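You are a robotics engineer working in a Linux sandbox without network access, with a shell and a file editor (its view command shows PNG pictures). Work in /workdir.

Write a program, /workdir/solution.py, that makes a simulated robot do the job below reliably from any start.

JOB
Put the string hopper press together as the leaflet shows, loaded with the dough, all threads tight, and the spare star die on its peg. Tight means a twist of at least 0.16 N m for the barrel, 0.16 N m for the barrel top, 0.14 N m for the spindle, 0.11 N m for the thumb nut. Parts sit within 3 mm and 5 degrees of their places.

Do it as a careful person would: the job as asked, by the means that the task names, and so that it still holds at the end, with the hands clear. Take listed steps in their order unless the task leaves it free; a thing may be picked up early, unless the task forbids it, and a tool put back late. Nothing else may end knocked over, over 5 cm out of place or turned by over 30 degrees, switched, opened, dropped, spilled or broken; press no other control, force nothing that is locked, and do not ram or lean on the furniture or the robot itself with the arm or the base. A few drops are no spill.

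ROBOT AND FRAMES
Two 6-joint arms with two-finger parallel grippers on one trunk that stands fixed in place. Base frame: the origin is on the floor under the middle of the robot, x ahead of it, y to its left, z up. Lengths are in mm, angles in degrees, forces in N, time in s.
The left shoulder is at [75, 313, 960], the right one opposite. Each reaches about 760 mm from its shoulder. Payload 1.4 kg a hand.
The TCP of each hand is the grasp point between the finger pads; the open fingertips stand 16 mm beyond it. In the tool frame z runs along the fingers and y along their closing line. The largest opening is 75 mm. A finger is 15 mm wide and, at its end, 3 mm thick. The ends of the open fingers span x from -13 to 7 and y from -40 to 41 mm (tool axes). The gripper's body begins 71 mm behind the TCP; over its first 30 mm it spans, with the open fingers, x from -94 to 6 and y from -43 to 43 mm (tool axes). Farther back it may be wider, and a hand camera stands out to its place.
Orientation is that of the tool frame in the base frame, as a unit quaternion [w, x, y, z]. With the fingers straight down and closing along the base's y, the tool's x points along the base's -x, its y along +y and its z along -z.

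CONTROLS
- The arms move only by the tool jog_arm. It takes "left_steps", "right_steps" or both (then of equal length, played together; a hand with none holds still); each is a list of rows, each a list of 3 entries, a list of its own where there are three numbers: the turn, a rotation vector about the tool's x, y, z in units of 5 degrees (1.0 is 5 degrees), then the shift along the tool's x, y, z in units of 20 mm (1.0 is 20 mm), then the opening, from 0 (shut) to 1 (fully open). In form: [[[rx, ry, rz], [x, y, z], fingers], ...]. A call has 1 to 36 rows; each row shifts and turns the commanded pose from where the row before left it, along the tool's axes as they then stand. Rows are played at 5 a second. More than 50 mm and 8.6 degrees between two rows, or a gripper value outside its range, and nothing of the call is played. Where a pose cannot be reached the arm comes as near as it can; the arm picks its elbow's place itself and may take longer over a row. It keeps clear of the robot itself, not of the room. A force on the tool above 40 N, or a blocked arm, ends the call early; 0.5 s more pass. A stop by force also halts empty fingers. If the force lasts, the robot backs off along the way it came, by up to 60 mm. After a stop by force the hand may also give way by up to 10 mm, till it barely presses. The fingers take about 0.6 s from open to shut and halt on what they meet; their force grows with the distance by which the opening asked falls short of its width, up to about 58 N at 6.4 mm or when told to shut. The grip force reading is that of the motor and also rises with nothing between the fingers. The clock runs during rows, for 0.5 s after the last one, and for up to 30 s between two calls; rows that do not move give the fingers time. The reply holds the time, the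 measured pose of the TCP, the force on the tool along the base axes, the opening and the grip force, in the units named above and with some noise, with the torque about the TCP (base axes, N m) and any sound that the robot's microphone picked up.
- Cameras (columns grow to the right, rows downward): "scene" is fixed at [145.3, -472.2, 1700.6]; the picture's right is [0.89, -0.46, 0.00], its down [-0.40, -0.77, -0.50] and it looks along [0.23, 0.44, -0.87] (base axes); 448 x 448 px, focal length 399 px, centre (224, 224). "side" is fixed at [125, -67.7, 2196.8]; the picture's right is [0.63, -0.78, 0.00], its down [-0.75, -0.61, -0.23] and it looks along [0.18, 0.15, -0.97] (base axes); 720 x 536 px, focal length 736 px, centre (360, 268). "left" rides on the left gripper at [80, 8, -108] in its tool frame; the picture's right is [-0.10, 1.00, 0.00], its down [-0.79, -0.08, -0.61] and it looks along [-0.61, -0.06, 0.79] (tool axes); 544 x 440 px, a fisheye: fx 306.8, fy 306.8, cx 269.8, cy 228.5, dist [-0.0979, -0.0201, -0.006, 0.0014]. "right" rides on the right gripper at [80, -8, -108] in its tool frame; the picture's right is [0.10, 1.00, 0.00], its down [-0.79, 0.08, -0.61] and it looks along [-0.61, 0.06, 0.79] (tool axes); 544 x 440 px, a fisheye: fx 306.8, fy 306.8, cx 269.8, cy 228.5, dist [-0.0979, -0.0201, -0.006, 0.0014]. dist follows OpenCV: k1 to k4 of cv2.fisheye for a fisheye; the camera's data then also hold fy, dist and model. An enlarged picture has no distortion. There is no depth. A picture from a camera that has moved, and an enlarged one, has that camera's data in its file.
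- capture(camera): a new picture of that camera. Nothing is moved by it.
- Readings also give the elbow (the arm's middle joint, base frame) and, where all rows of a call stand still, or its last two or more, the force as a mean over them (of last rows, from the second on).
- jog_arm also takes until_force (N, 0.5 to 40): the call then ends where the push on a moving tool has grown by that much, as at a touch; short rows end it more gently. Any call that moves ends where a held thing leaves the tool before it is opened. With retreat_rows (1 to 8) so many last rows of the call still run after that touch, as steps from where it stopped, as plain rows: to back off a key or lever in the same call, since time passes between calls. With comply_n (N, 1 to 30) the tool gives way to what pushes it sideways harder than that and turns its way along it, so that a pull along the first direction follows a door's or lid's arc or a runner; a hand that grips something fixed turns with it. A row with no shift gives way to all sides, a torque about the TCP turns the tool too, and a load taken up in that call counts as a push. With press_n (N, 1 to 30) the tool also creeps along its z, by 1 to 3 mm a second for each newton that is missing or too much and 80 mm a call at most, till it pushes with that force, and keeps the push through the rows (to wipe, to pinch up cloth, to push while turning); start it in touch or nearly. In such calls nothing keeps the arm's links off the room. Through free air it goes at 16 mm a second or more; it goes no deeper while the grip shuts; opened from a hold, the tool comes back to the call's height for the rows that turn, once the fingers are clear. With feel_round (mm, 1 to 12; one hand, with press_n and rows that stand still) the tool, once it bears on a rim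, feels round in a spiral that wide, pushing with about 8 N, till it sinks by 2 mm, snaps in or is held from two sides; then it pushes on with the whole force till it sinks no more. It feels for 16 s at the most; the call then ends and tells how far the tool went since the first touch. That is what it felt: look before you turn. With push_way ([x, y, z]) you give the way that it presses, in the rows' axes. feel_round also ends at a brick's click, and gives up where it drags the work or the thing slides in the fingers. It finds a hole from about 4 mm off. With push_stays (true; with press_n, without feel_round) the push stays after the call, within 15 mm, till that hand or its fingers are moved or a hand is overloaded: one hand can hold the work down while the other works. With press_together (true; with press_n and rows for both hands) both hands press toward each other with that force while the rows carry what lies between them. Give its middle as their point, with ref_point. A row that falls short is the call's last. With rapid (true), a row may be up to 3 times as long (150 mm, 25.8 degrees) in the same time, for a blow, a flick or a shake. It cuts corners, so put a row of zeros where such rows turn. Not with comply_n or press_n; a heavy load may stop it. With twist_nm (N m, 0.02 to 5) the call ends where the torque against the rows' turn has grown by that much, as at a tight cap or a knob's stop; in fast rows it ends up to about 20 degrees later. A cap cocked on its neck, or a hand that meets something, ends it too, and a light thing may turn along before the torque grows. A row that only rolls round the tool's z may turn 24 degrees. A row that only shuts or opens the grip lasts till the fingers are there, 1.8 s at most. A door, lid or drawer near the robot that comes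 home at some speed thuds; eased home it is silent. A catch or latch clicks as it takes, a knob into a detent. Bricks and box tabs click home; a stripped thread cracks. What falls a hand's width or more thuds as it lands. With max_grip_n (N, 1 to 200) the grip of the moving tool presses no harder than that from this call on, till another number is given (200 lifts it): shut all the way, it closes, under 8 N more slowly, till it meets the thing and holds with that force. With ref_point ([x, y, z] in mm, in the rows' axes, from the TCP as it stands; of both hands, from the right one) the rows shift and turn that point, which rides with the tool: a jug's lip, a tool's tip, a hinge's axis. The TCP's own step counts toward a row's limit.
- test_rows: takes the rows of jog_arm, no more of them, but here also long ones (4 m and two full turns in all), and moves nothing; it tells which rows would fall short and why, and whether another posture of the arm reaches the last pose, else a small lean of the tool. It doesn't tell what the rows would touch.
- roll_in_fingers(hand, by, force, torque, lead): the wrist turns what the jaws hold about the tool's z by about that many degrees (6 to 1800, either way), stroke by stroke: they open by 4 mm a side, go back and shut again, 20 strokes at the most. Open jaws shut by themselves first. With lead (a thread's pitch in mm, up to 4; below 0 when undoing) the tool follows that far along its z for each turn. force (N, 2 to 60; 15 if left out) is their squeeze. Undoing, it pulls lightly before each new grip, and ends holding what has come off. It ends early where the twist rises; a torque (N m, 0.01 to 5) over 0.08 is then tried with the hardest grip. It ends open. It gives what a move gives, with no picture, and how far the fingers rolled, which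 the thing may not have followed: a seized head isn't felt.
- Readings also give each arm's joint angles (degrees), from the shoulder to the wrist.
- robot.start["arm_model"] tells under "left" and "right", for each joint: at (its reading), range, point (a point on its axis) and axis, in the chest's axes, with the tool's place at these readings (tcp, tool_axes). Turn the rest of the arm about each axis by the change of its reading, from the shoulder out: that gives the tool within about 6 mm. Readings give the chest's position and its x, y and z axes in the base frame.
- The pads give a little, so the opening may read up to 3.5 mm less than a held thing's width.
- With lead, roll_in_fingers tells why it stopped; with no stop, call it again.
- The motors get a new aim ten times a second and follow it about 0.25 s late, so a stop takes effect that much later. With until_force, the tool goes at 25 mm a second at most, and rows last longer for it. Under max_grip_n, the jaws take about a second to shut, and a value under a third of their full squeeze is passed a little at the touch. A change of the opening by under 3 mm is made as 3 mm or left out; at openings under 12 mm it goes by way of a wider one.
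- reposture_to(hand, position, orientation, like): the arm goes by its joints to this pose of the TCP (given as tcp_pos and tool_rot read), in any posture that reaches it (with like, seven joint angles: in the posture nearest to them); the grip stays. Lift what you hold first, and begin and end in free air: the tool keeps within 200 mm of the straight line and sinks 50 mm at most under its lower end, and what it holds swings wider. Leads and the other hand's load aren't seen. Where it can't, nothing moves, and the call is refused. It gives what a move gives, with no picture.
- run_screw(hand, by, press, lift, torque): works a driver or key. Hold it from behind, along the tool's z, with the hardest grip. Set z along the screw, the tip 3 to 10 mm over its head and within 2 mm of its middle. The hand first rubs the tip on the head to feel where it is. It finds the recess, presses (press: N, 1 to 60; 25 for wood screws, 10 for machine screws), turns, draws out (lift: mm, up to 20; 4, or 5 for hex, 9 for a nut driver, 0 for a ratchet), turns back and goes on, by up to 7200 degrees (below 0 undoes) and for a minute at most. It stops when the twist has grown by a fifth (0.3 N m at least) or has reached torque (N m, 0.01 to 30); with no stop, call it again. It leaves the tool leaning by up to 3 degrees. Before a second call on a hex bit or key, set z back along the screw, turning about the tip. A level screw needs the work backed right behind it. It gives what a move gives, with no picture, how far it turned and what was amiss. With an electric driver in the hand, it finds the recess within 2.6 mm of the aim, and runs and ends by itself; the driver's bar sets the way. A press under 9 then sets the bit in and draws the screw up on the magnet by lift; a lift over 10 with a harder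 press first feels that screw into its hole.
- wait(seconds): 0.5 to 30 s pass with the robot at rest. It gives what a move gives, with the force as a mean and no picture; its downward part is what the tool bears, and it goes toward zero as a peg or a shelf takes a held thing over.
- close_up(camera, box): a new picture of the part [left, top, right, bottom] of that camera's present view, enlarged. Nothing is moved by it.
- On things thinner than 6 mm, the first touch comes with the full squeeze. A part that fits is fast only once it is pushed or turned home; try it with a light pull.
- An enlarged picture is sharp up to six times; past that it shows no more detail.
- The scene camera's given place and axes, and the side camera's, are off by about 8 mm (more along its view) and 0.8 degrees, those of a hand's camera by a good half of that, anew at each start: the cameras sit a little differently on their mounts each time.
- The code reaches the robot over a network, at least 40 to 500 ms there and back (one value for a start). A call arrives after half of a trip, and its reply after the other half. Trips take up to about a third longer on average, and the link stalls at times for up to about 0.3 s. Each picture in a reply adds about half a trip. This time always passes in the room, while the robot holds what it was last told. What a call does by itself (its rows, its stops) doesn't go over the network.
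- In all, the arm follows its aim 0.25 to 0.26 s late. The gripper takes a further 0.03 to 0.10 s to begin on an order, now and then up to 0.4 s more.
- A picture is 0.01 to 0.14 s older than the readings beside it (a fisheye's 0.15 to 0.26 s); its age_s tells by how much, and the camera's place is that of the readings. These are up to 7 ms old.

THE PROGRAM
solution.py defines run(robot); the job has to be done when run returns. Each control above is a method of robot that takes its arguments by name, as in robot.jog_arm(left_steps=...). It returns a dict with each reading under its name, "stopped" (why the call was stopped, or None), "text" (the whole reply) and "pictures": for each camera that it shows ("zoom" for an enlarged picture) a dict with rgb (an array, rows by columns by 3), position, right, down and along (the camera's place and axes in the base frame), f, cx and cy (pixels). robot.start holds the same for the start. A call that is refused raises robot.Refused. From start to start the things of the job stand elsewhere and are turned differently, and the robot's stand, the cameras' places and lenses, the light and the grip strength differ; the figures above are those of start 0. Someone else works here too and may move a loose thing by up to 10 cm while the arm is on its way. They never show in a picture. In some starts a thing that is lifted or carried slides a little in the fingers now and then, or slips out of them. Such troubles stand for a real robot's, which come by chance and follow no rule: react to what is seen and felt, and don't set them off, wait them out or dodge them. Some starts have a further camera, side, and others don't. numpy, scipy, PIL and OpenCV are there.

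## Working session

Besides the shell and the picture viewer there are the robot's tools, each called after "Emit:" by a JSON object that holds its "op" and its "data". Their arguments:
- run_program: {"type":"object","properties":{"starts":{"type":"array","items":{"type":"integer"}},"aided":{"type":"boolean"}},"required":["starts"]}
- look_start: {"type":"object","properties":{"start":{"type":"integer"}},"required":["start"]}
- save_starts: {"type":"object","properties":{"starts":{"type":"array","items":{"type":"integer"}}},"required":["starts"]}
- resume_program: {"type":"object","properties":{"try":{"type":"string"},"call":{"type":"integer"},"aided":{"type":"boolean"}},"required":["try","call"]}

Start 0 reads:
clock: 0.0
left_tcp_pos: [309.2, 550.4, 950.6]
left_tool_rot: [0.002, -0.003, 1.0, 0.011]
left_contact_force: [0.1, -0.1, -0.6]
left_moment: [0.01, -0.01, 0.02]
left_finger_gap: 75.1
left_grip_force: 0.1
left_joint angles: [-40.2, 24.6, 0.0, 81.2, 73.3, 90.8, -39.9]
left_elbow: [158.8, 383.9, 1200.0]
right_tcp_pos: [345.3, -501.1, 948.9]
right_tool_rot: [0.003, 0.002, 1.0, -0.009]
right_contact_force: [0.0, 0.9, -0.9]
right_moment: [-0.04, -0.01, 0.0]
right_finger_gap: 75.1
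right_grip_force: 0.0
right_joint angles: [-31.1, 24.7, 0.0, 81.4, 73.1, 90.7, -31.0]
right_elbow: [172.2, -367.1, 1199.8]
chest position: [0.1, 0.1, 959.9]
chest axes: [[1.0, -0.0002, 0.0], [0.0002, 1.0, 0.0], [0.0, 0.0, 1.0]]
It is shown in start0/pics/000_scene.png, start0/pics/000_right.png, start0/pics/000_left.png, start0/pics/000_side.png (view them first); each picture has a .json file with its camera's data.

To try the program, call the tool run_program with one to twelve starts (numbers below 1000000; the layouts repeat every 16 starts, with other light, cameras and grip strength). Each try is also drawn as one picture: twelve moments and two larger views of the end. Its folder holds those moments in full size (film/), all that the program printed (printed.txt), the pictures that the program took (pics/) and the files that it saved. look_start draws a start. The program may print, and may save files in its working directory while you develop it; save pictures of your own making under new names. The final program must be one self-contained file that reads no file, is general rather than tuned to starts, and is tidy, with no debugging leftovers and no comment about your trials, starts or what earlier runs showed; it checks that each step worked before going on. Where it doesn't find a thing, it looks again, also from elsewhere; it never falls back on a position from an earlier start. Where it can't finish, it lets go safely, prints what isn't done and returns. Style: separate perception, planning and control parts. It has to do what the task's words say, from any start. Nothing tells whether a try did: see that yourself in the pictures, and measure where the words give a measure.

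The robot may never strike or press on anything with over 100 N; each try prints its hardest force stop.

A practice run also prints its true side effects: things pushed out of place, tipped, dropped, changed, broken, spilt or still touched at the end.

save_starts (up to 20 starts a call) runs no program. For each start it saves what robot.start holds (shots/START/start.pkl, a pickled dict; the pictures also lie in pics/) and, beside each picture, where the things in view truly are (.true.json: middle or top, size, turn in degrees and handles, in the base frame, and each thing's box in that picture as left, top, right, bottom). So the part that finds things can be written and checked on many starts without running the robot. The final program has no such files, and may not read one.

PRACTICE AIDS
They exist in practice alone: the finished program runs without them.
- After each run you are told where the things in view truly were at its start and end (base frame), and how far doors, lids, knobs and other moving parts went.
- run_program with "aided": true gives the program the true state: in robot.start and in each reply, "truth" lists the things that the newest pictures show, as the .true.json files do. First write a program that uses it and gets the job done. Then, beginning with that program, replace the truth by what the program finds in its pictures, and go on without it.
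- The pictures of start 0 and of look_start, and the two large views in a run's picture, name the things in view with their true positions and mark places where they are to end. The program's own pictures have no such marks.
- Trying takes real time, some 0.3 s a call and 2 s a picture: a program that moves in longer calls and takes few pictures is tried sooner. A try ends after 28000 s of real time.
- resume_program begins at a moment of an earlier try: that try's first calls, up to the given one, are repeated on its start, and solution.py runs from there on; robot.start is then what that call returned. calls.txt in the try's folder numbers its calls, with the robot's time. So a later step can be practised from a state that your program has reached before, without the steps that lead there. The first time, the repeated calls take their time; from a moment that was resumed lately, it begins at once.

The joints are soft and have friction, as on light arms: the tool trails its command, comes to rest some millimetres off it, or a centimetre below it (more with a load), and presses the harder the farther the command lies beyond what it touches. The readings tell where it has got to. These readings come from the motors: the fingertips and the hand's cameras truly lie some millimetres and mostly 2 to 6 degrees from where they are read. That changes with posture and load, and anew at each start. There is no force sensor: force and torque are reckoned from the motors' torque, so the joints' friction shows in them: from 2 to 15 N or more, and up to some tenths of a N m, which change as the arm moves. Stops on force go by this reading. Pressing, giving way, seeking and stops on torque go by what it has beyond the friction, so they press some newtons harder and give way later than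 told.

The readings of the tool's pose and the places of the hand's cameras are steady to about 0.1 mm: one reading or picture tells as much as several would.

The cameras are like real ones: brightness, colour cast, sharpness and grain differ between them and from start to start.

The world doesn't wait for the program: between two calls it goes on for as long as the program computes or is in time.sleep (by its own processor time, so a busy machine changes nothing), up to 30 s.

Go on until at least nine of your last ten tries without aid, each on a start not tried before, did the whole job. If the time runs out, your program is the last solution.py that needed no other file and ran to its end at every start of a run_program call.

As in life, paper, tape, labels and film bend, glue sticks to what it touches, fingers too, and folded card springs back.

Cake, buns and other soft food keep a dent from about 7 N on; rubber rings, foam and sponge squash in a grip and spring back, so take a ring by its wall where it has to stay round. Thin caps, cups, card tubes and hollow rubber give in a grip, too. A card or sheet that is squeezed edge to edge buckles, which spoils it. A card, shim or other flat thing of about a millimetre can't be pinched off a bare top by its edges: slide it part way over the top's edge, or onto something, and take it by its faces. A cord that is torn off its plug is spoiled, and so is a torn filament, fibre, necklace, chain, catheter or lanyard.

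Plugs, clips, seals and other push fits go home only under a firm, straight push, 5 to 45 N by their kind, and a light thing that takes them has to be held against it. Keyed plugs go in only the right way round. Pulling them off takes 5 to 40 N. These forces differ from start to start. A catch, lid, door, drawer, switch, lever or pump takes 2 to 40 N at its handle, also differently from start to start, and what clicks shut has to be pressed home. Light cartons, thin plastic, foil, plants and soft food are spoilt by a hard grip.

```bash
cd /workdir; ls -laR . | head -60; cat start0/pics/*.json; nproc; free -g; python3 -c "import sys, numpy, scipy, cv2, PIL; print(sys.version, numpy.__version__, scipy.__version__, cv2.__version__)"
```

```text
.:
total 16
drwxr-xr-x  4 agent agent 4096 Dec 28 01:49 .
drwxr-xr-x 22 root  root  4096 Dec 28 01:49 ..
drwxr-xr-x  2 agent agent 4096 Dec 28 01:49 pics
drwxr-xr-x  3 agent agent 4096 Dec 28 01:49 start0

./pics:
total 8
drwxr-xr-x 2 agent agent 4096 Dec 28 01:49 .
drwxr-xr-x 4 agent agent 4096 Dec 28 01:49 ..

./start0:
total 12
drwxr-xr-x 3 agent agent 4096 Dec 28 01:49 .
drwxr-xr-x 4 agent agent 4096 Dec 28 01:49 ..
drwxr-xr-x 2 agent agent 4096 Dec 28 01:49 pics

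./start0/pics:
total 1532
drwxr-xr-x 2 agent agent   4096 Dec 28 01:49 .
drwxr-xr-x 3 agent agent   4096 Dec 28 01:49 ..
-rw-r--r-- 1 agent agent    270 Jan  1  1970 000_left.json
-rw-r--r-- 1 agent agent 349466 Jan  1  1970 000_left.png
-rw-r--r-- 1 agent agent    275 Jan  1  1970 000_right.json
-rw-r--r-- 1 agent agent 353306 Jan  1  1970 000_right.png
-rw-r--r-- 1 agent agent    195 Jan  1  1970 000_scene.json
-rw-r--r-- 1 agent agent 328263 Jan  1  1970 000_scene.png
-rw-r--r-- 1 agent agent    195 Jan  1  1970 000_side.json
-rw-r--r-- 1 agent agent 500338 Jan  1  1970 000_side.png
{"position": [228.6, 555.8, 1059.0], "right": [0.0927, 0.9956, 0.0199], "down": [0.7869, -0.0854, 0.611], "along": [0.61, -0.041, -0.7914], "f": 306.8, "cx": 269.8, "cy": 228.5, "fy": 306.8, "dist": [-0.0979, -0.0201, -0.006, 0.0014], "model": "fisheye", "age_s": 0.177}{"position": [264.9, -505.5, 1056.0], "right": [-0.0954, 0.9952, -0.0182], "down": [0.7849, 0.0865, 0.6135], "along": [0.6122, 0.0443, -0.7895], "f": 306.8, "cx": 269.8, "cy": 228.5, "fy": 306.8, "dist": [-0.0979, -0.0201, -0.006, 0.0014], "model": "fisheye", "age_s": 0.152}{"position": [145.3, -472.2, 1700.6], "right": [0.8889, -0.458, 0.0], "down": [-0.3978, -0.772, -0.4957], "along": [0.2271, 0.4407, -0.8685], "f": 398.6, "cx": 224.0, "cy": 224.0, "age_s": 0.081}{"position": [125.0, -67.7, 2196.8], "right": [0.6314, -0.7754, 0.0], "down": [-0.754, -0.6139, -0.2338], "along": [0.1813, 0.1476, -0.9723], "f": 736.3, "cx": 360.0, "cy": 268.0, "age_s": 0.075}2
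               total        used        free      shared  buff/cache   available
Mem:               3           0           3           0           0           3
Swap:              0           0           0
3.13.15 (main, Aug  5 2026, 12:25:43) [GCC 15.3.0] 2.3.5 1.16.1 4.12.0
```

View /workdir/start0/pics/000_scene.png

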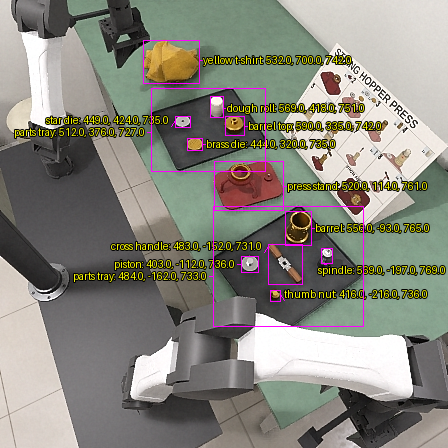

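View /workdir/start0/pics/000_right.png

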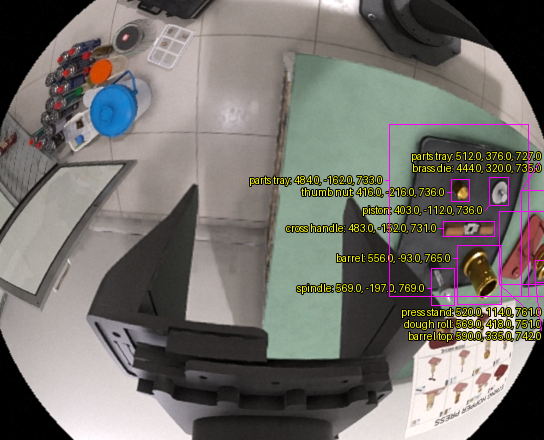

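View /workdir/start0/pics/000_left.png

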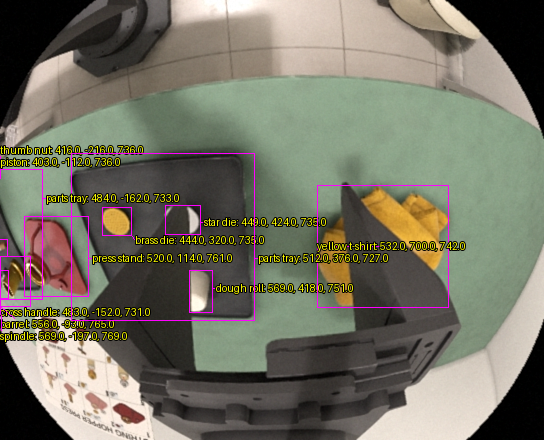

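View /workdir/start0/pics/000_side.png

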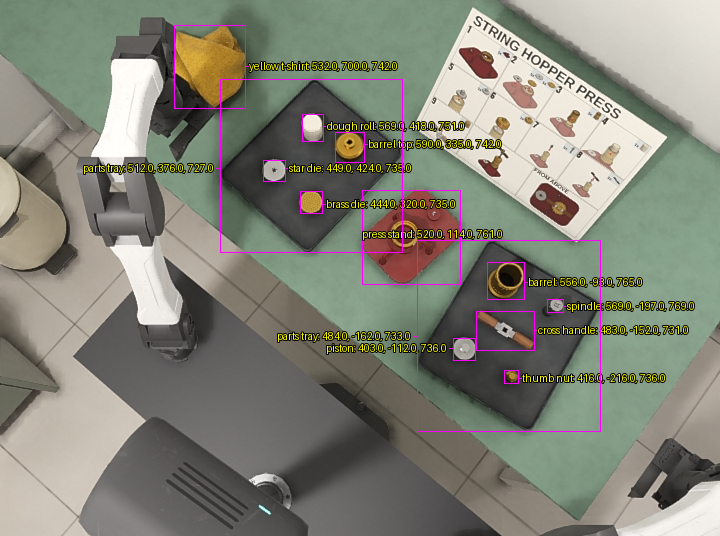

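Emit:
{"op": "save_starts", "data": {"starts": [0,1,2,3,4,5,6,7,8,9,10,11,12,13,14,15]}}

```text
shots/0: start.pkl, pics/000_scene.true.json, pics/000_right.true.json, pics/000_left.true.json, pics/000_side.true.json
shots/1: start.pkl, pics/000_scene.true.json, pics/000_right.true.json, pics/000_left.true.json, pics/000_side.true.json
shots/2: start.pkl, pics/000_scene.true.json, pics/000_right.true.json, pics/000_left.true.json, pics/000_side.true.json
shots/3: start.pkl, pics/000_scene.true.json, pics/000_right.true.json, pics/000_left.true.json, pics/000_side.true.json
shots/4: start.pkl, pics/000_scene.true.json, pics/000_right.true.json, pics/000_left.true.json, pics/000_side.true.json
shots/5: start.pkl, pics/000_scene.true.json, pics/000_right.true.json, pics/000_left.true.json, pics/000_side.true.json
shots/6: start.pkl, pics/000_scene.true.json, pics/000_right.true.json, pics/000_left.true.json, pics/000_side.true.json
shots/7: start.pkl, pics/000_scene.true.json, pics/000_right.true.json, pics/000_left.true.json, pics/000_side.true.json
shots/8: start.pkl, pics/000_scene.true.json, pics/000_right.true.json, pics/000_left.true.json, pics/000_side.true.json
shots/9: start.pkl, pics/000_scene.true.json, pics/000_right.true.json, pics/000_left.true.json, pics/000_side.true.json
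shots/10: start.pkl, pics/000_scene.true.json, pics/000_right.true.json, pics/000_left.true.json, pics/000_side.true.json
shots/11: start.pkl, pics/000_scene.true.json, pics/000_right.true.json, pics/000_left.true.json, pics/000_side.true.json
shots/12: start.pkl, pics/000_scene.true.json, pics/000_right.true.json, pics/000_left.true.json, pics/000_side.true.json
shots/13: start.pkl, pics/000_scene.true.json, pics/000_right.true.json, pics/000_left.true.json, pics/000_side.true.json
shots/14: start.pkl, pics/000_scene.true.json, pics/000_right.true.json, pics/000_left.true.json, pics/000_side.true.json
shots/15: start.pkl, pics/000_scene.true.json, pics/000_right.true.json, pics/000_left.true.json, pics/000_side.true.json
```

```bash
cd /workdir; cat > solution.py <<'EOF'
import numpy as np
from PIL import Image
def run(robot):
    print(robot.start.keys())
    print(robot.start['text'])
    print(robot.start['arm_model'])
    print(robot.start.get('truth'))
    print([m for m in dir(robot)])
    for box in ([420,0,680,250],[450,10,560,120],[510,60,620,170],[570,100,680,210],[420,70,530,180],[470,110,580,220],[510,150,620,260],[355,180,470,295],[250,100,380,230],[440,250,580,390]):
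        r = robot.close_up(camera='side', box=box)
        print({k:(v.shape if k=='rgb' else v) for k,v in r['pictures']['zoom'].items()})
    print(r.keys(), r['text'])
EOF
```

```text
(no output)
```

Emit:
{"op": "run_program", "data": {"starts": [0], "aided": true}}

```text
start 0: the program ran to its end; ended at 2 s after 10 calls; force stops 0; side effects: none; picture: runs/002_start0/film.png
truly, at the start (base frame, mm): press stand middle [520.0, 114.0, 761.0], turned 172.0 degrees; brass die middle [444.0, 320.0, 735.0], turned -93.0 degrees; star die middle [449.0, 424.0, 735.0], turned -93.0 degrees; dough roll middle [569.0, 418.0, 751.0], turned -93.0 degrees; piston middle [403.0, -112.0, 736.0], turned -83.0 degrees; cross handle middle [483.0, -152.0, 731.0], turned -83.0 degrees; barrel middle [556.0, -93.0, 765.0], turned -83.0 degrees; barrel top middle [590.0, 335.0, 742.0], turned -64.0 degrees; spindle middle [569.0, -197.0, 769.0], turned -83.0 degrees; thumb nut middle [416.0, -216.0, 736.0], turned -83.0 degrees; yellow t-shirt middle [532.0, 700.0, 742.0], its own corners (two of the hem, then the upper outer ends) [[481.0, 676.0, 723.0], [536.0, 706.0, 722.0], [565.0, 638.0, 721.0], [488.0, 815.0, 721.0]], the middle of its top edge [578.0, 735.0, 722.0], 22% lying open; parts tray middle [512.0, 376.0, 727.0], turned -93.0 degrees; parts tray middle [484.0, -162.0, 733.0], turned -83.0 degrees
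truly, at the end (base frame, mm): press stand middle [520.0, 114.0, 761.0], turned 172.0 degrees; brass die middle [444.0, 320.0, 735.0], turned -93.0 degrees; star die middle [449.0, 424.0, 735.0], turned -93.0 degrees; dough roll middle [569.0, 418.0, 751.0], turned -93.0 degrees; piston middle [403.0, -112.0, 736.0], turned -83.0 degrees; cross handle middle [483.0, -152.0, 731.0], turned -83.0 degrees; barrel middle [556.0, -93.0, 765.0], turned -83.0 degrees; barrel top middle [590.0, 335.0, 742.0], turned -64.0 degrees; spindle middle [569.0, -197.0, 769.0], turned -83.0 degrees; thumb nut middle [416.0, -216.0, 736.0], turned -83.0 degrees; yellow t-shirt middle [532.0, 700.0, 742.0], its own corners (two of the hem, then the upper outer ends) [[481.0, 676.0, 723.0], [536.0, 706.0, 722.0], [565.0, 638.0, 721.0], [488.0, 815.0, 721.0]], the middle of its top edge [578.0, 735.0, 722.0], 22% lying open; parts tray middle [512.0, 376.0, 727.0], turned -93.0 degrees; parts tray middle [484.0, -162.0, 733.0], turned -83.0 degrees
s': 0.108, 'rgb': (536, 720, 3)}
{'position': array([ 125. ,  -67.7, 2196.8]), 'right': array([ 0.6314, -0.7754,  0.    ]), 'down': array([-0.754 , -0.6139, -0.2338]), 'along': array([ 0.1813,  0.1476, -0.9723]), 'f': 3587.9, 'cx': -346.5, 'cy': 1257.2, 'age_s': 0.091, 'rgb': (536, 720, 3)}
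{'position': array([ 125. ,  -67.7, 2196.8]), 'right': array([ 0.6314, -0.7754,  0.    ]), 'down': array([-0.754 , -0.6139, -0.2338]), 'along': array([ 0.1813,  0.1476, -0.9723]), 'f': 3587.9, 'cx': -638.9, 'cy': 1013.5, 'age_s': 0.064, 'rgb': (536, 720, 3)}
{'position': array([ 125. ,  -67.7, 2196.8]), 'right': array([ 0.6314, -0.7754,  0.    ]), 'down': array([-0.754 , -0.6139, -0.2338]), 'along': array([ 0.1813,  0.1476, -0.9723]), 'f': 3587.9, 'cx': -931.3, 'cy': 818.6, 'age_s': 0.104, 'rgb': (536, 720, 3)}
{'position': array([ 125. ,  -67.7, 2196.8]), 'right': array([ 0.6314, -0.7754,  0.    ]), 'down': array([-0.754 , -0.6139, -0.2338]), 'along': array([ 0.1813,  0.1476, -0.9723]), 'f': 3587.9, 'cx': -200.4, 'cy': 964.8, 'age_s': 0.067, 'rgb': (536, 720, 3)}
{'position': array([ 125. ,  -67.7, 2196.8]), 'right': array([ 0.6314, -0.7754,  0.    ]), 'down': array([-0.754 , -0.6139, -0.2338]), 'along': array([ 0.1813,  0.1476, -0.9723]), 'f': 3587.9, 'cx': -444.0, 'cy': 769.9, 'age_s': 0.107, 'rgb': (536, 720, 3)}
{'position': array([ 125. ,  -67.7, 2196.8]), 'right': array([ 0.6314, -0.7754,  0.    ]), 'down': array([-0.754 , -0.6139, -0.2338]), 'along': array([ 0.1813,  0.1476, -0.9723]), 'f': 3587.9, 'cx': -638.9, 'cy': 575.0, 'age_s': 0.07, 'rgb': (536, 720, 3)}
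{'position': array([ 125. ,  -67.7, 2196.8]), 'right': array([ 0.6314, -0.7754,  0.    ]), 'down': array([-0.754 , -0.6139, -0.2338]), 'along': array([ 0.1813,  0.1476, -0.9723]), 'f': 3431.9, 'cx': 115.3, 'cy': 410.2, 'age_s': 0.043, 'rgb': (536, 720, 3)}
{'position': array([ 125. ,  -67.7, 2196.8]), 'right': array([ 0.6314, -0.7754,  0.    ]), 'down': array([-0.754 , -0.6139, -0.2338]), 'along': array([ 0.1813,  0.1476, -0.9723]), 'f': 3035.9, 'cx': 545.5, 'cy': 692.7, 'age_s': 0.083, 'rgb': (536, 720, 3)}
{'position': array([ 125. ,  -67.7, 2196.8]), 'right': array([ 0.6314, -0.7754,  0.    ]), 'down': array([-0.754 , -0.6139, -0.2338]), 'along': array([ 0.1813,  0.1476, -0.9723]), 'f': 2819.1, 'cx': -214.3, 'cy': 68.9, 'age_s': 0.056, 'rgb': (536, 720, 3)}
dict_keys(['stopped', 'text', '3.83 times; it has an f, cx and cy of its own', 'truth', 'pictures']) 3.83 times; it has an f, cx and cy of its own
```

```bash
cd /workdir; ls -R runs | head -60; head -c 9000 runs/002_start0/printed.txt; cat shots/0/pics/000_side.true.json
```

```text
runs:
002_start0

runs/002_start0:
calls.txt
film
film.png
pics
printed.txt
solution.py

runs/002_start0/film:
00_0s.png
01_0s.png
02_0s.png
03_0s.png
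04_0s.png
05_0s.png
06_2s.png
07_2s.png
08_2s.png
09_2s.png
10_2s.png
11_2s.png

runs/002_start0/pics:
000_left.json
000_left.png
000_right.json
000_right.png
000_scene.json
000_scene.png
000_side.json
000_side.png
001_zoom.json
001_zoom.png
002_zoom.json
002_zoom.png
003_zoom.json
003_zoom.png
004_zoom.json
004_zoom.png
005_zoom.json
005_zoom.png
006_zoom.json
006_zoom.png
007_zoom.json
007_zoom.png
008_zoom.json
008_zoom.png
009_zoom.json
009_zoom.png
010_zoom.json
010_zoom.png
dict_keys(['stopped', 'text', 'clock', 'left_tcp_pos', 'left_tool_rot', 'left_contact_force', 'left_moment', 'left_finger_gap', 'left_grip_force', 'left_joint angles', 'left_elbow', 'right_tcp_pos', 'right_tool_rot', 'right_contact_force', 'right_moment', 'right_finger_gap', 'right_grip_force', 'right_joint angles', 'right_elbow', 'chest position', 'chest axes', 'truth', 'pictures', 'arm_model'])
clock: 0.0
left_tcp_pos: [309.2, 550.4, 950.6]
left_tool_rot: [0.002, -0.003, 1.0, 0.011]
left_contact_force: [0.1, -0.1, -0.6]
left_moment: [0.01, -0.01, 0.02]
left_finger_gap: 75.1
left_grip_force: 0.1
left_joint angles: [-40.2, 24.6, 0.0, 81.2, 73.3, 90.8, -39.9]
left_elbow: [158.8, 383.9, 1200.0]
right_tcp_pos: [345.3, -501.1, 948.9]
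right_tool_rot: [0.003, 0.002, 1.0, -0.009]
right_contact_force: [0.0, 0.9, -0.9]
right_moment: [-0.04, -0.01, 0.0]
right_finger_gap: 75.1
right_grip_force: 0.0
right_joint angles: [-31.1, 24.7, 0.0, 81.4, 73.1, 90.7, -31.0]
right_elbow: [172.2, -367.1, 1199.8]
chest position: [0.1, 0.1, 959.9]
chest axes: [[1.0, -0.0002, 0.0], [0.0002, 1.0, 0.0], [0.0, 0.0, 1.0]]
{'left': {'at': [-40.2, 24.6, 0.0, 81.19, 73.34, 90.79, -39.94], 'range': [[-148.0, 173.0], [-88.0, 118.0], [0.0, 0.0], [2.0, 175.0], [-88.0, 88.0], [2.0, 178.0], [-118.0, 118.0]], 'point': [[60.0, 300.0, -40.9], [75.3, 312.9, 0.0], [75.3, 312.9, 0.0], [159.2, 383.8, 240.0], [351.8, 546.5, 231.1], [382.8, 572.8, 157.7], [352.7, 548.0, 121.8]], 'axis': [[0.0, 0.0, -1.0], [-0.6454, 0.7638, 0.0], [0.0, 0.0, 0.0], [-0.6454, 0.7638, 0.0], [-0.6454, 0.7638, 0.0], [0.7637, 0.6454, 0.0151], [-0.0026, -0.0203, 0.9998]], 'slides': [False, False, False, False, False, False, False], 'tcp': [309.1, 550.4, -9.3], 'tool_axes': [[-1.0, -0.0046, -0.0027], [-0.0046, 0.9998, 0.0202], [0.0026, 0.0203, -0.9998]]}, 'right': {'at': [-31.1, 24.73, 0.0, 81.42, 73.06, 90.69, -30.96], 'range': [[-148.0, 173.0], [-88.0, 118.0], [0.0, 0.0], [2.0, 175.0], [-88.0, 88.0], [2.0, 178.0], [-118.0, 118.0]], 'point': [[60.0, -300.0, -40.9], [77.1, -310.3, 0.0], [77.1, -310.3, 0.0], [171.7, -367.4, 239.8], [387.5, -497.5, 229.3], [422.2, -518.5, 155.9], [388.6, -498.7, 120.0]], 'axis': [[0.0, 0.0, 1.0], [0.5165, 0.8563, 0.0], [0.0, 0.0, 0.0], [0.5165, 0.8563, 0.0], [0.5165, 0.8563, 0.0], [-0.8562, 0.5165, -0.0139], [0.0057, -0.0174, -0.9998]], 'slides': [False, False, False, False, False, False, False], 'tcp': [345.3, -500.9, -11.2], 'tool_axes': [[-1.0, 0.0025, -0.0058], [0.0026, 0.9998, -0.0174], [0.0057, -0.0174, -0.9998]]}}
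[{'name': 'press stand', 'centre': [520.0, 114.0, 761.0], 'size': [184.0, 136.0, 82.0], 'yaw': 172.0, 'tilt': 0, 'foot_top_z': [720.0, 802.0]}, {'name': 'brass die', 'centre': [444.0, 320.0, 735.0], 'size': [47.0, 47.0, 3.0], 'yaw': -93.0, 'tilt': 0, 'foot_top_z': [734.0, 737.0]}, {'name': 'star die', 'centre': [449.0, 424.0, 735.0], 'size': [47.0, 47.0, 3.0], 'yaw': -93.0, 'tilt': 0, 'foot_top_z': [734.0, 737.0]}, {'name': 'dough roll', 'centre': [569.0, 418.0, 751.0], 'size': [41.0, 41.0, 54.0], 'yaw': -93.0, 'tilt': 0, 'foot_top_z': [724.0, 778.0]}, {'name': 'piston', 'centre': [403.0, -112.0, 736.0], 'size': [43.0, 43.0, 24.0], 'yaw': -83.0, 'tilt': 0, 'foot_top_z': [724.0, 748.0]}, {'name': 'cross handle', 'centre': [483.0, -152.0, 731.0], 'size': [124.0, 22.0, 15.0], 'yaw': -83.0, 'tilt': 0, 'foot_top_z': [724.0, 739.0]}, {'name': 'barrel', 'centre': [556.0, -93.0, 765.0], 'size': [62.0, 62.0, 82.0], 'yaw': -83.0, 'tilt': 0, 'foot_top_z': [724.0, 806.0]}, {'name': 'barrel top', 'centre': [590.0, 335.0, 742.0], 'size': [61.0, 61.0, 36.0], 'yaw': -64.0, 'tilt': 0, 'foot_top_z': [724.0, 760.0]}, {'name': 'spindle', 'centre': [569.0, -197.0, 769.0], 'size': [24.0, 24.0, 90.0], 'yaw': -83.0, 'tilt': 0, 'foot_top_z': [724.0, 814.0]}, {'name': 'thumb nut', 'centre': [416.0, -216.0, 736.0], 'size': [22.0, 22.0, 24.0], 'yaw': -83.0, 'tilt': 0, 'foot_top_z': [724.0, 748.0]}, {'name': 'yellow t-shirt', 'centre': [532.0, 700.0, 742.0], 'corners': [[638.0, 731.0, 730.0], [477.0, 816.0, 725.0], [421.0, 682.0, 735.0], [535.0, 605.0, 736.0]], 'top_z': 785.0, 'own_corners': [[481.0, 676.0, 723.0], [536.0, 706.0, 722.0], [565.0, 638.0, 721.0], [488.0, 815.0, 721.0]], 'lies_open': 0.22, 'neck': [578.0, 735.0, 722.0]}, {'name': 'parts tray', 'centre': [512.0, 376.0, 727.0], 'size': [260.0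, 300.0, 14.0], 'yaw': -93.0, 'tilt': 0, 'foot_top_z': [720.0, 734.0]}, {'name': 'parts tray', 'centre': [484.0, -162.0, 733.0], 'size': [260.0, 300.0, 26.0], 'yaw': -83.0, 'tilt': 0, 'foot_top_z': [720.0, 746.0]}]
['Refused', '__class__', '__delattr__', '__dict__', '__dir__', '__doc__', '__eq__', '__firstlineno__', '__format__', '__ge__', '__getattr__', '__getattribute__', '__getstate__', '__gt__', '__hash__', '__init__', '__init_subclass__', '__le__', '__lt__', '__module__', '__ne__', '__new__', '__reduce__', '__reduce_ex__', '__repr__', '__setattr__', '__sizeof__', '__static_attributes__', '__str__', '__subclasshook__', '__weakref__', '_answer', '_n', 'start']
{'position': array([ 125. ,  -67.7, 2196.8]), 'right': array([ 0.6314, -0.7754,  0.    ]), 'down': array([-0.754 , -0.6139, -0.2338]), 'along': array([ 0.1813,  0.1476, -0.9723]), 'f': 1578.7, 'cx': -47.4, 'cy': 574.6, 'age_s': 0.108, 'rgb': (536, 720, 3)}
{'position': array([ 125. ,  -67.7, 2196.8]), 'right': array([ 0.6314, -0.7754,  0.    ]), 'down': array([-0.754 , -0.6139, -0.2338]), 'along': array([ 0.1813,  0.1476, -0.9723]), 'f': 3587.9, 'cx': -346.5, 'cy': 1257.2, 'age_s': 0.091, 'rgb': (536, 720, 3)}
{'position': array([ 125. ,  -67.7, 2196.8]), 'right': array([ 0.6314, -0.7754,  0.    ]), 'down': array([-0.754 , -0.6139, -0.2338]), 'along': array([ 0.1813,  0.1476, -0.9723]), 'f': 3587.9, 'cx': -638.9, 'cy': 1013.5, 'age_s': 0.064, 'rgb': (536, 720, 3)}
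{'position': array([ 125. ,  -67.7, 2196.8]), 'right': array([ 0.6314, -0.7754,  0.    ]), 'down': array([-0.754 , -0.6139, -0.2338]), 'along': array([ 0.1813,  0.1476, -0.9723]), 'f': 3587.9, 'cx': -931.3, 'cy': 818.6, 'age_s': 0.104, 'rgb': (536, 720, 3)}
{'position': array([ 125. ,  -67.7, 2196.8]), 'right': array([ 0.6314, -0.7754,  0.    ]), 'down': array([-0.754 , -0.6139, -0.2338]), 'along': array([ 0.1813,  0.1476, -0.9723]), 'f': 3587.9, 'cx': -200.4, 'cy': 964.8, 'age_s': 0.067, 'rgb': (536, 720, 3)}
{'position': array([ 125. ,  -67.7, 2196.8]), 'right': array([ 0.6314, -0.7754,  0.    ]), 'down': array([-0.754 , -0.6139, -0.2338]), 'along': array([ 0.1813,  0.1476, -0.9723]), 'f': 3587.9, 'cx': -444.0, 'cy': 769.9, 'age_s': 0.107, 'rgb': (536, 720, 3)}
{'position': array([ 125. ,  -67.7, 2196.8]), 'right': array([ 0.6314, -0.7754,  0.    ]), 'down': array([-0.754 , -0.6139, -0.2338]), 'along': array([ 0.1813,  0.1476, -0.9723]), 'f': 3587.9, 'cx': -638.9, 'cy': 575.0, 'age_s': 0.07, 'rgb': (536, 720, 3)}
{'position': array([ 125. ,  -67.7, 2196.8]), 'right': array([ 0.6314, -0.7754,  0.    ]), 'down': array([-0.754 , -0.6139, -0.2338]), 'along': array([ 0.1813,  0.1476, -0.9723]), 'f': 3431.9, 'cx': 115.3, 'cy': 410.2, 'age_s': 0.043, 'rgb': (536, 720, 3)}
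{'position': array([ 125. ,  -67.7, 2196.8]), 'right': array([ 0.6314, -0.7754,  0.    ]), 'down': array([-0.754 , -0.6139, -0.2338]), 'along': array([ 0.1813,  0.1476, -0.9723]), 'f': 3035.9, 'cx': 545.5, 'cy': 692.7, 'age_s': 0.083, 'rgb': (536, 720, 3)}
{'position': array([ 125. ,  -67.7, 2196.8]), 'right': array([ 0.6314, -0.7754,  0.    ]), 'down': array([-0.754 , -0.6139, -0.2338]), 'along': array([ 0.1813,  0.1476, -0.9723]), 'f': 2819.1, 'cx': -214.3, 'cy': 68.9, 'age_s': 0.056, 'rgb': (536, 720, 3)}
dict_keys(['stopped', 'text', '3.83 times; it has an f, cx and cy of its own', 'truth', 'pictures']) 3.83 times; it has an f, cx and cy of its own
{"time_s": 0.0, "things": [{"name": "press stand", "centre": [520.0, 114.0, 761.0], "size": [184.0, 136.0, 82.0], "yaw": 172.0, "tilt": 0, "foot_top_z": [720.0, 802.0], "box": [362, 190, 460, 284]}, {"name": "brass die", "centre": [444.0, 320.0, 735.0], "size": [47.0, 47.0, 3.0], "yaw": -93.0, "tilt": 0, "foot_top_z": [734.0, 737.0], "box": [300, 191, 322, 213]}, {"name": "star die", "centre": [449.0, 424.0, 735.0], "size": [47.0, 47.0, 3.0], "yaw": -93.0, "tilt": 0, "foot_top_z": [734.0, 737.0], "box": [263, 160, 285, 181]}, {"name": "dough roll", "centre": [569.0, 418.0, 751.0], "size": [41.0, 41.0, 54.0], "yaw": -93.0, "tilt": 0, "foot_top_z": [724.0, 778.0], "box": [302, 114, 323, 141]}, {"name": "piston", "centre": [403.0, -112.0, 736.0], "size": [43.0, 43.0, 24.0], "yaw": -83.0, "tilt": 0, "foot_top_z": [724.0, 748.0], "box": [453, 338, 475, 360]}, {"name": "cross handle", "centre": [483.0, -152.0, 731.0], "size": [124.0, 22.0, 15.0], "yaw": -83.0, "tilt": 0, "foot_top_z": [724.0, 739.0], "box": [476, 311, 534, 350]}, {"name": "barrel", "centre": [556.0, -93.0, 765.0], "size": [62.0, 62.0, 82.0], "yaw": -83.0, "tilt":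 0, "foot_top_z": [724.0, 806.0], "box": [487, 262, 524, 299]}, {"name": "barrel top", "centre": [590.0, 335.0, 742.0], "size": [61.0, 61.0, 36.0], "yaw": -64.0, "tilt": 0, "foot_top_z": [724.0, 760.0], "box": [335, 132, 364, 162]}, {"name": "spindle", "centre": [569.0, -197.0, 769.0], "size": [24.0, 24.0, 90.0], "yaw": -83.0, "tilt": 0, "foot_top_z": [724.0, 814.0], "box": [547, 299, 563, 312]}, {"name": "thumb nut", "centre": [416.0, -216.0, 736.0], "size": [22.0, 22.0, 24.0], "yaw": -83.0, "tilt": 0, "foot_top_z": [724.0, 748.0], "box": [504, 370, 518, 383]}, {"name": "yellow t-shirt", "centre": [532.0, 700.0, 742.0], "corners": [[638.0, 731.0, 730.0], [477.0, 816.0, 725.0], [421.0, 682.0, 735.0], [535.0, 605.0, 736.0]], "top_z": 785.0, "own_corners": [[481.0, 676.0, 723.0], [536.0, 706.0, 722.0], [565.0, 638.0, 721.0], [488.0, 815.0, 721.0]], "lies_open": 0.22, "neck": [578.0, 735.0, 722.0], "box": [174, 25, 245, 108]}, {"name": "parts tray", "centre": [512.0, 376.0, 727.0], "size": [260.0, 300.0, 14.0], "yaw": -93.0, "tilt": 0, "foot_top_z": [720.0, 734.0], "box": [220, 79, 402, 252]}, {"name": "parts tray", "centre": [484.0, -162.0, 733.0], "size": [260.0, 300.0, 26.0], "yaw": -83.0, "tilt": 0, "foot_top_z": [720.0, 746.0], "box": [417, 240, 600, 431]}]}
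```

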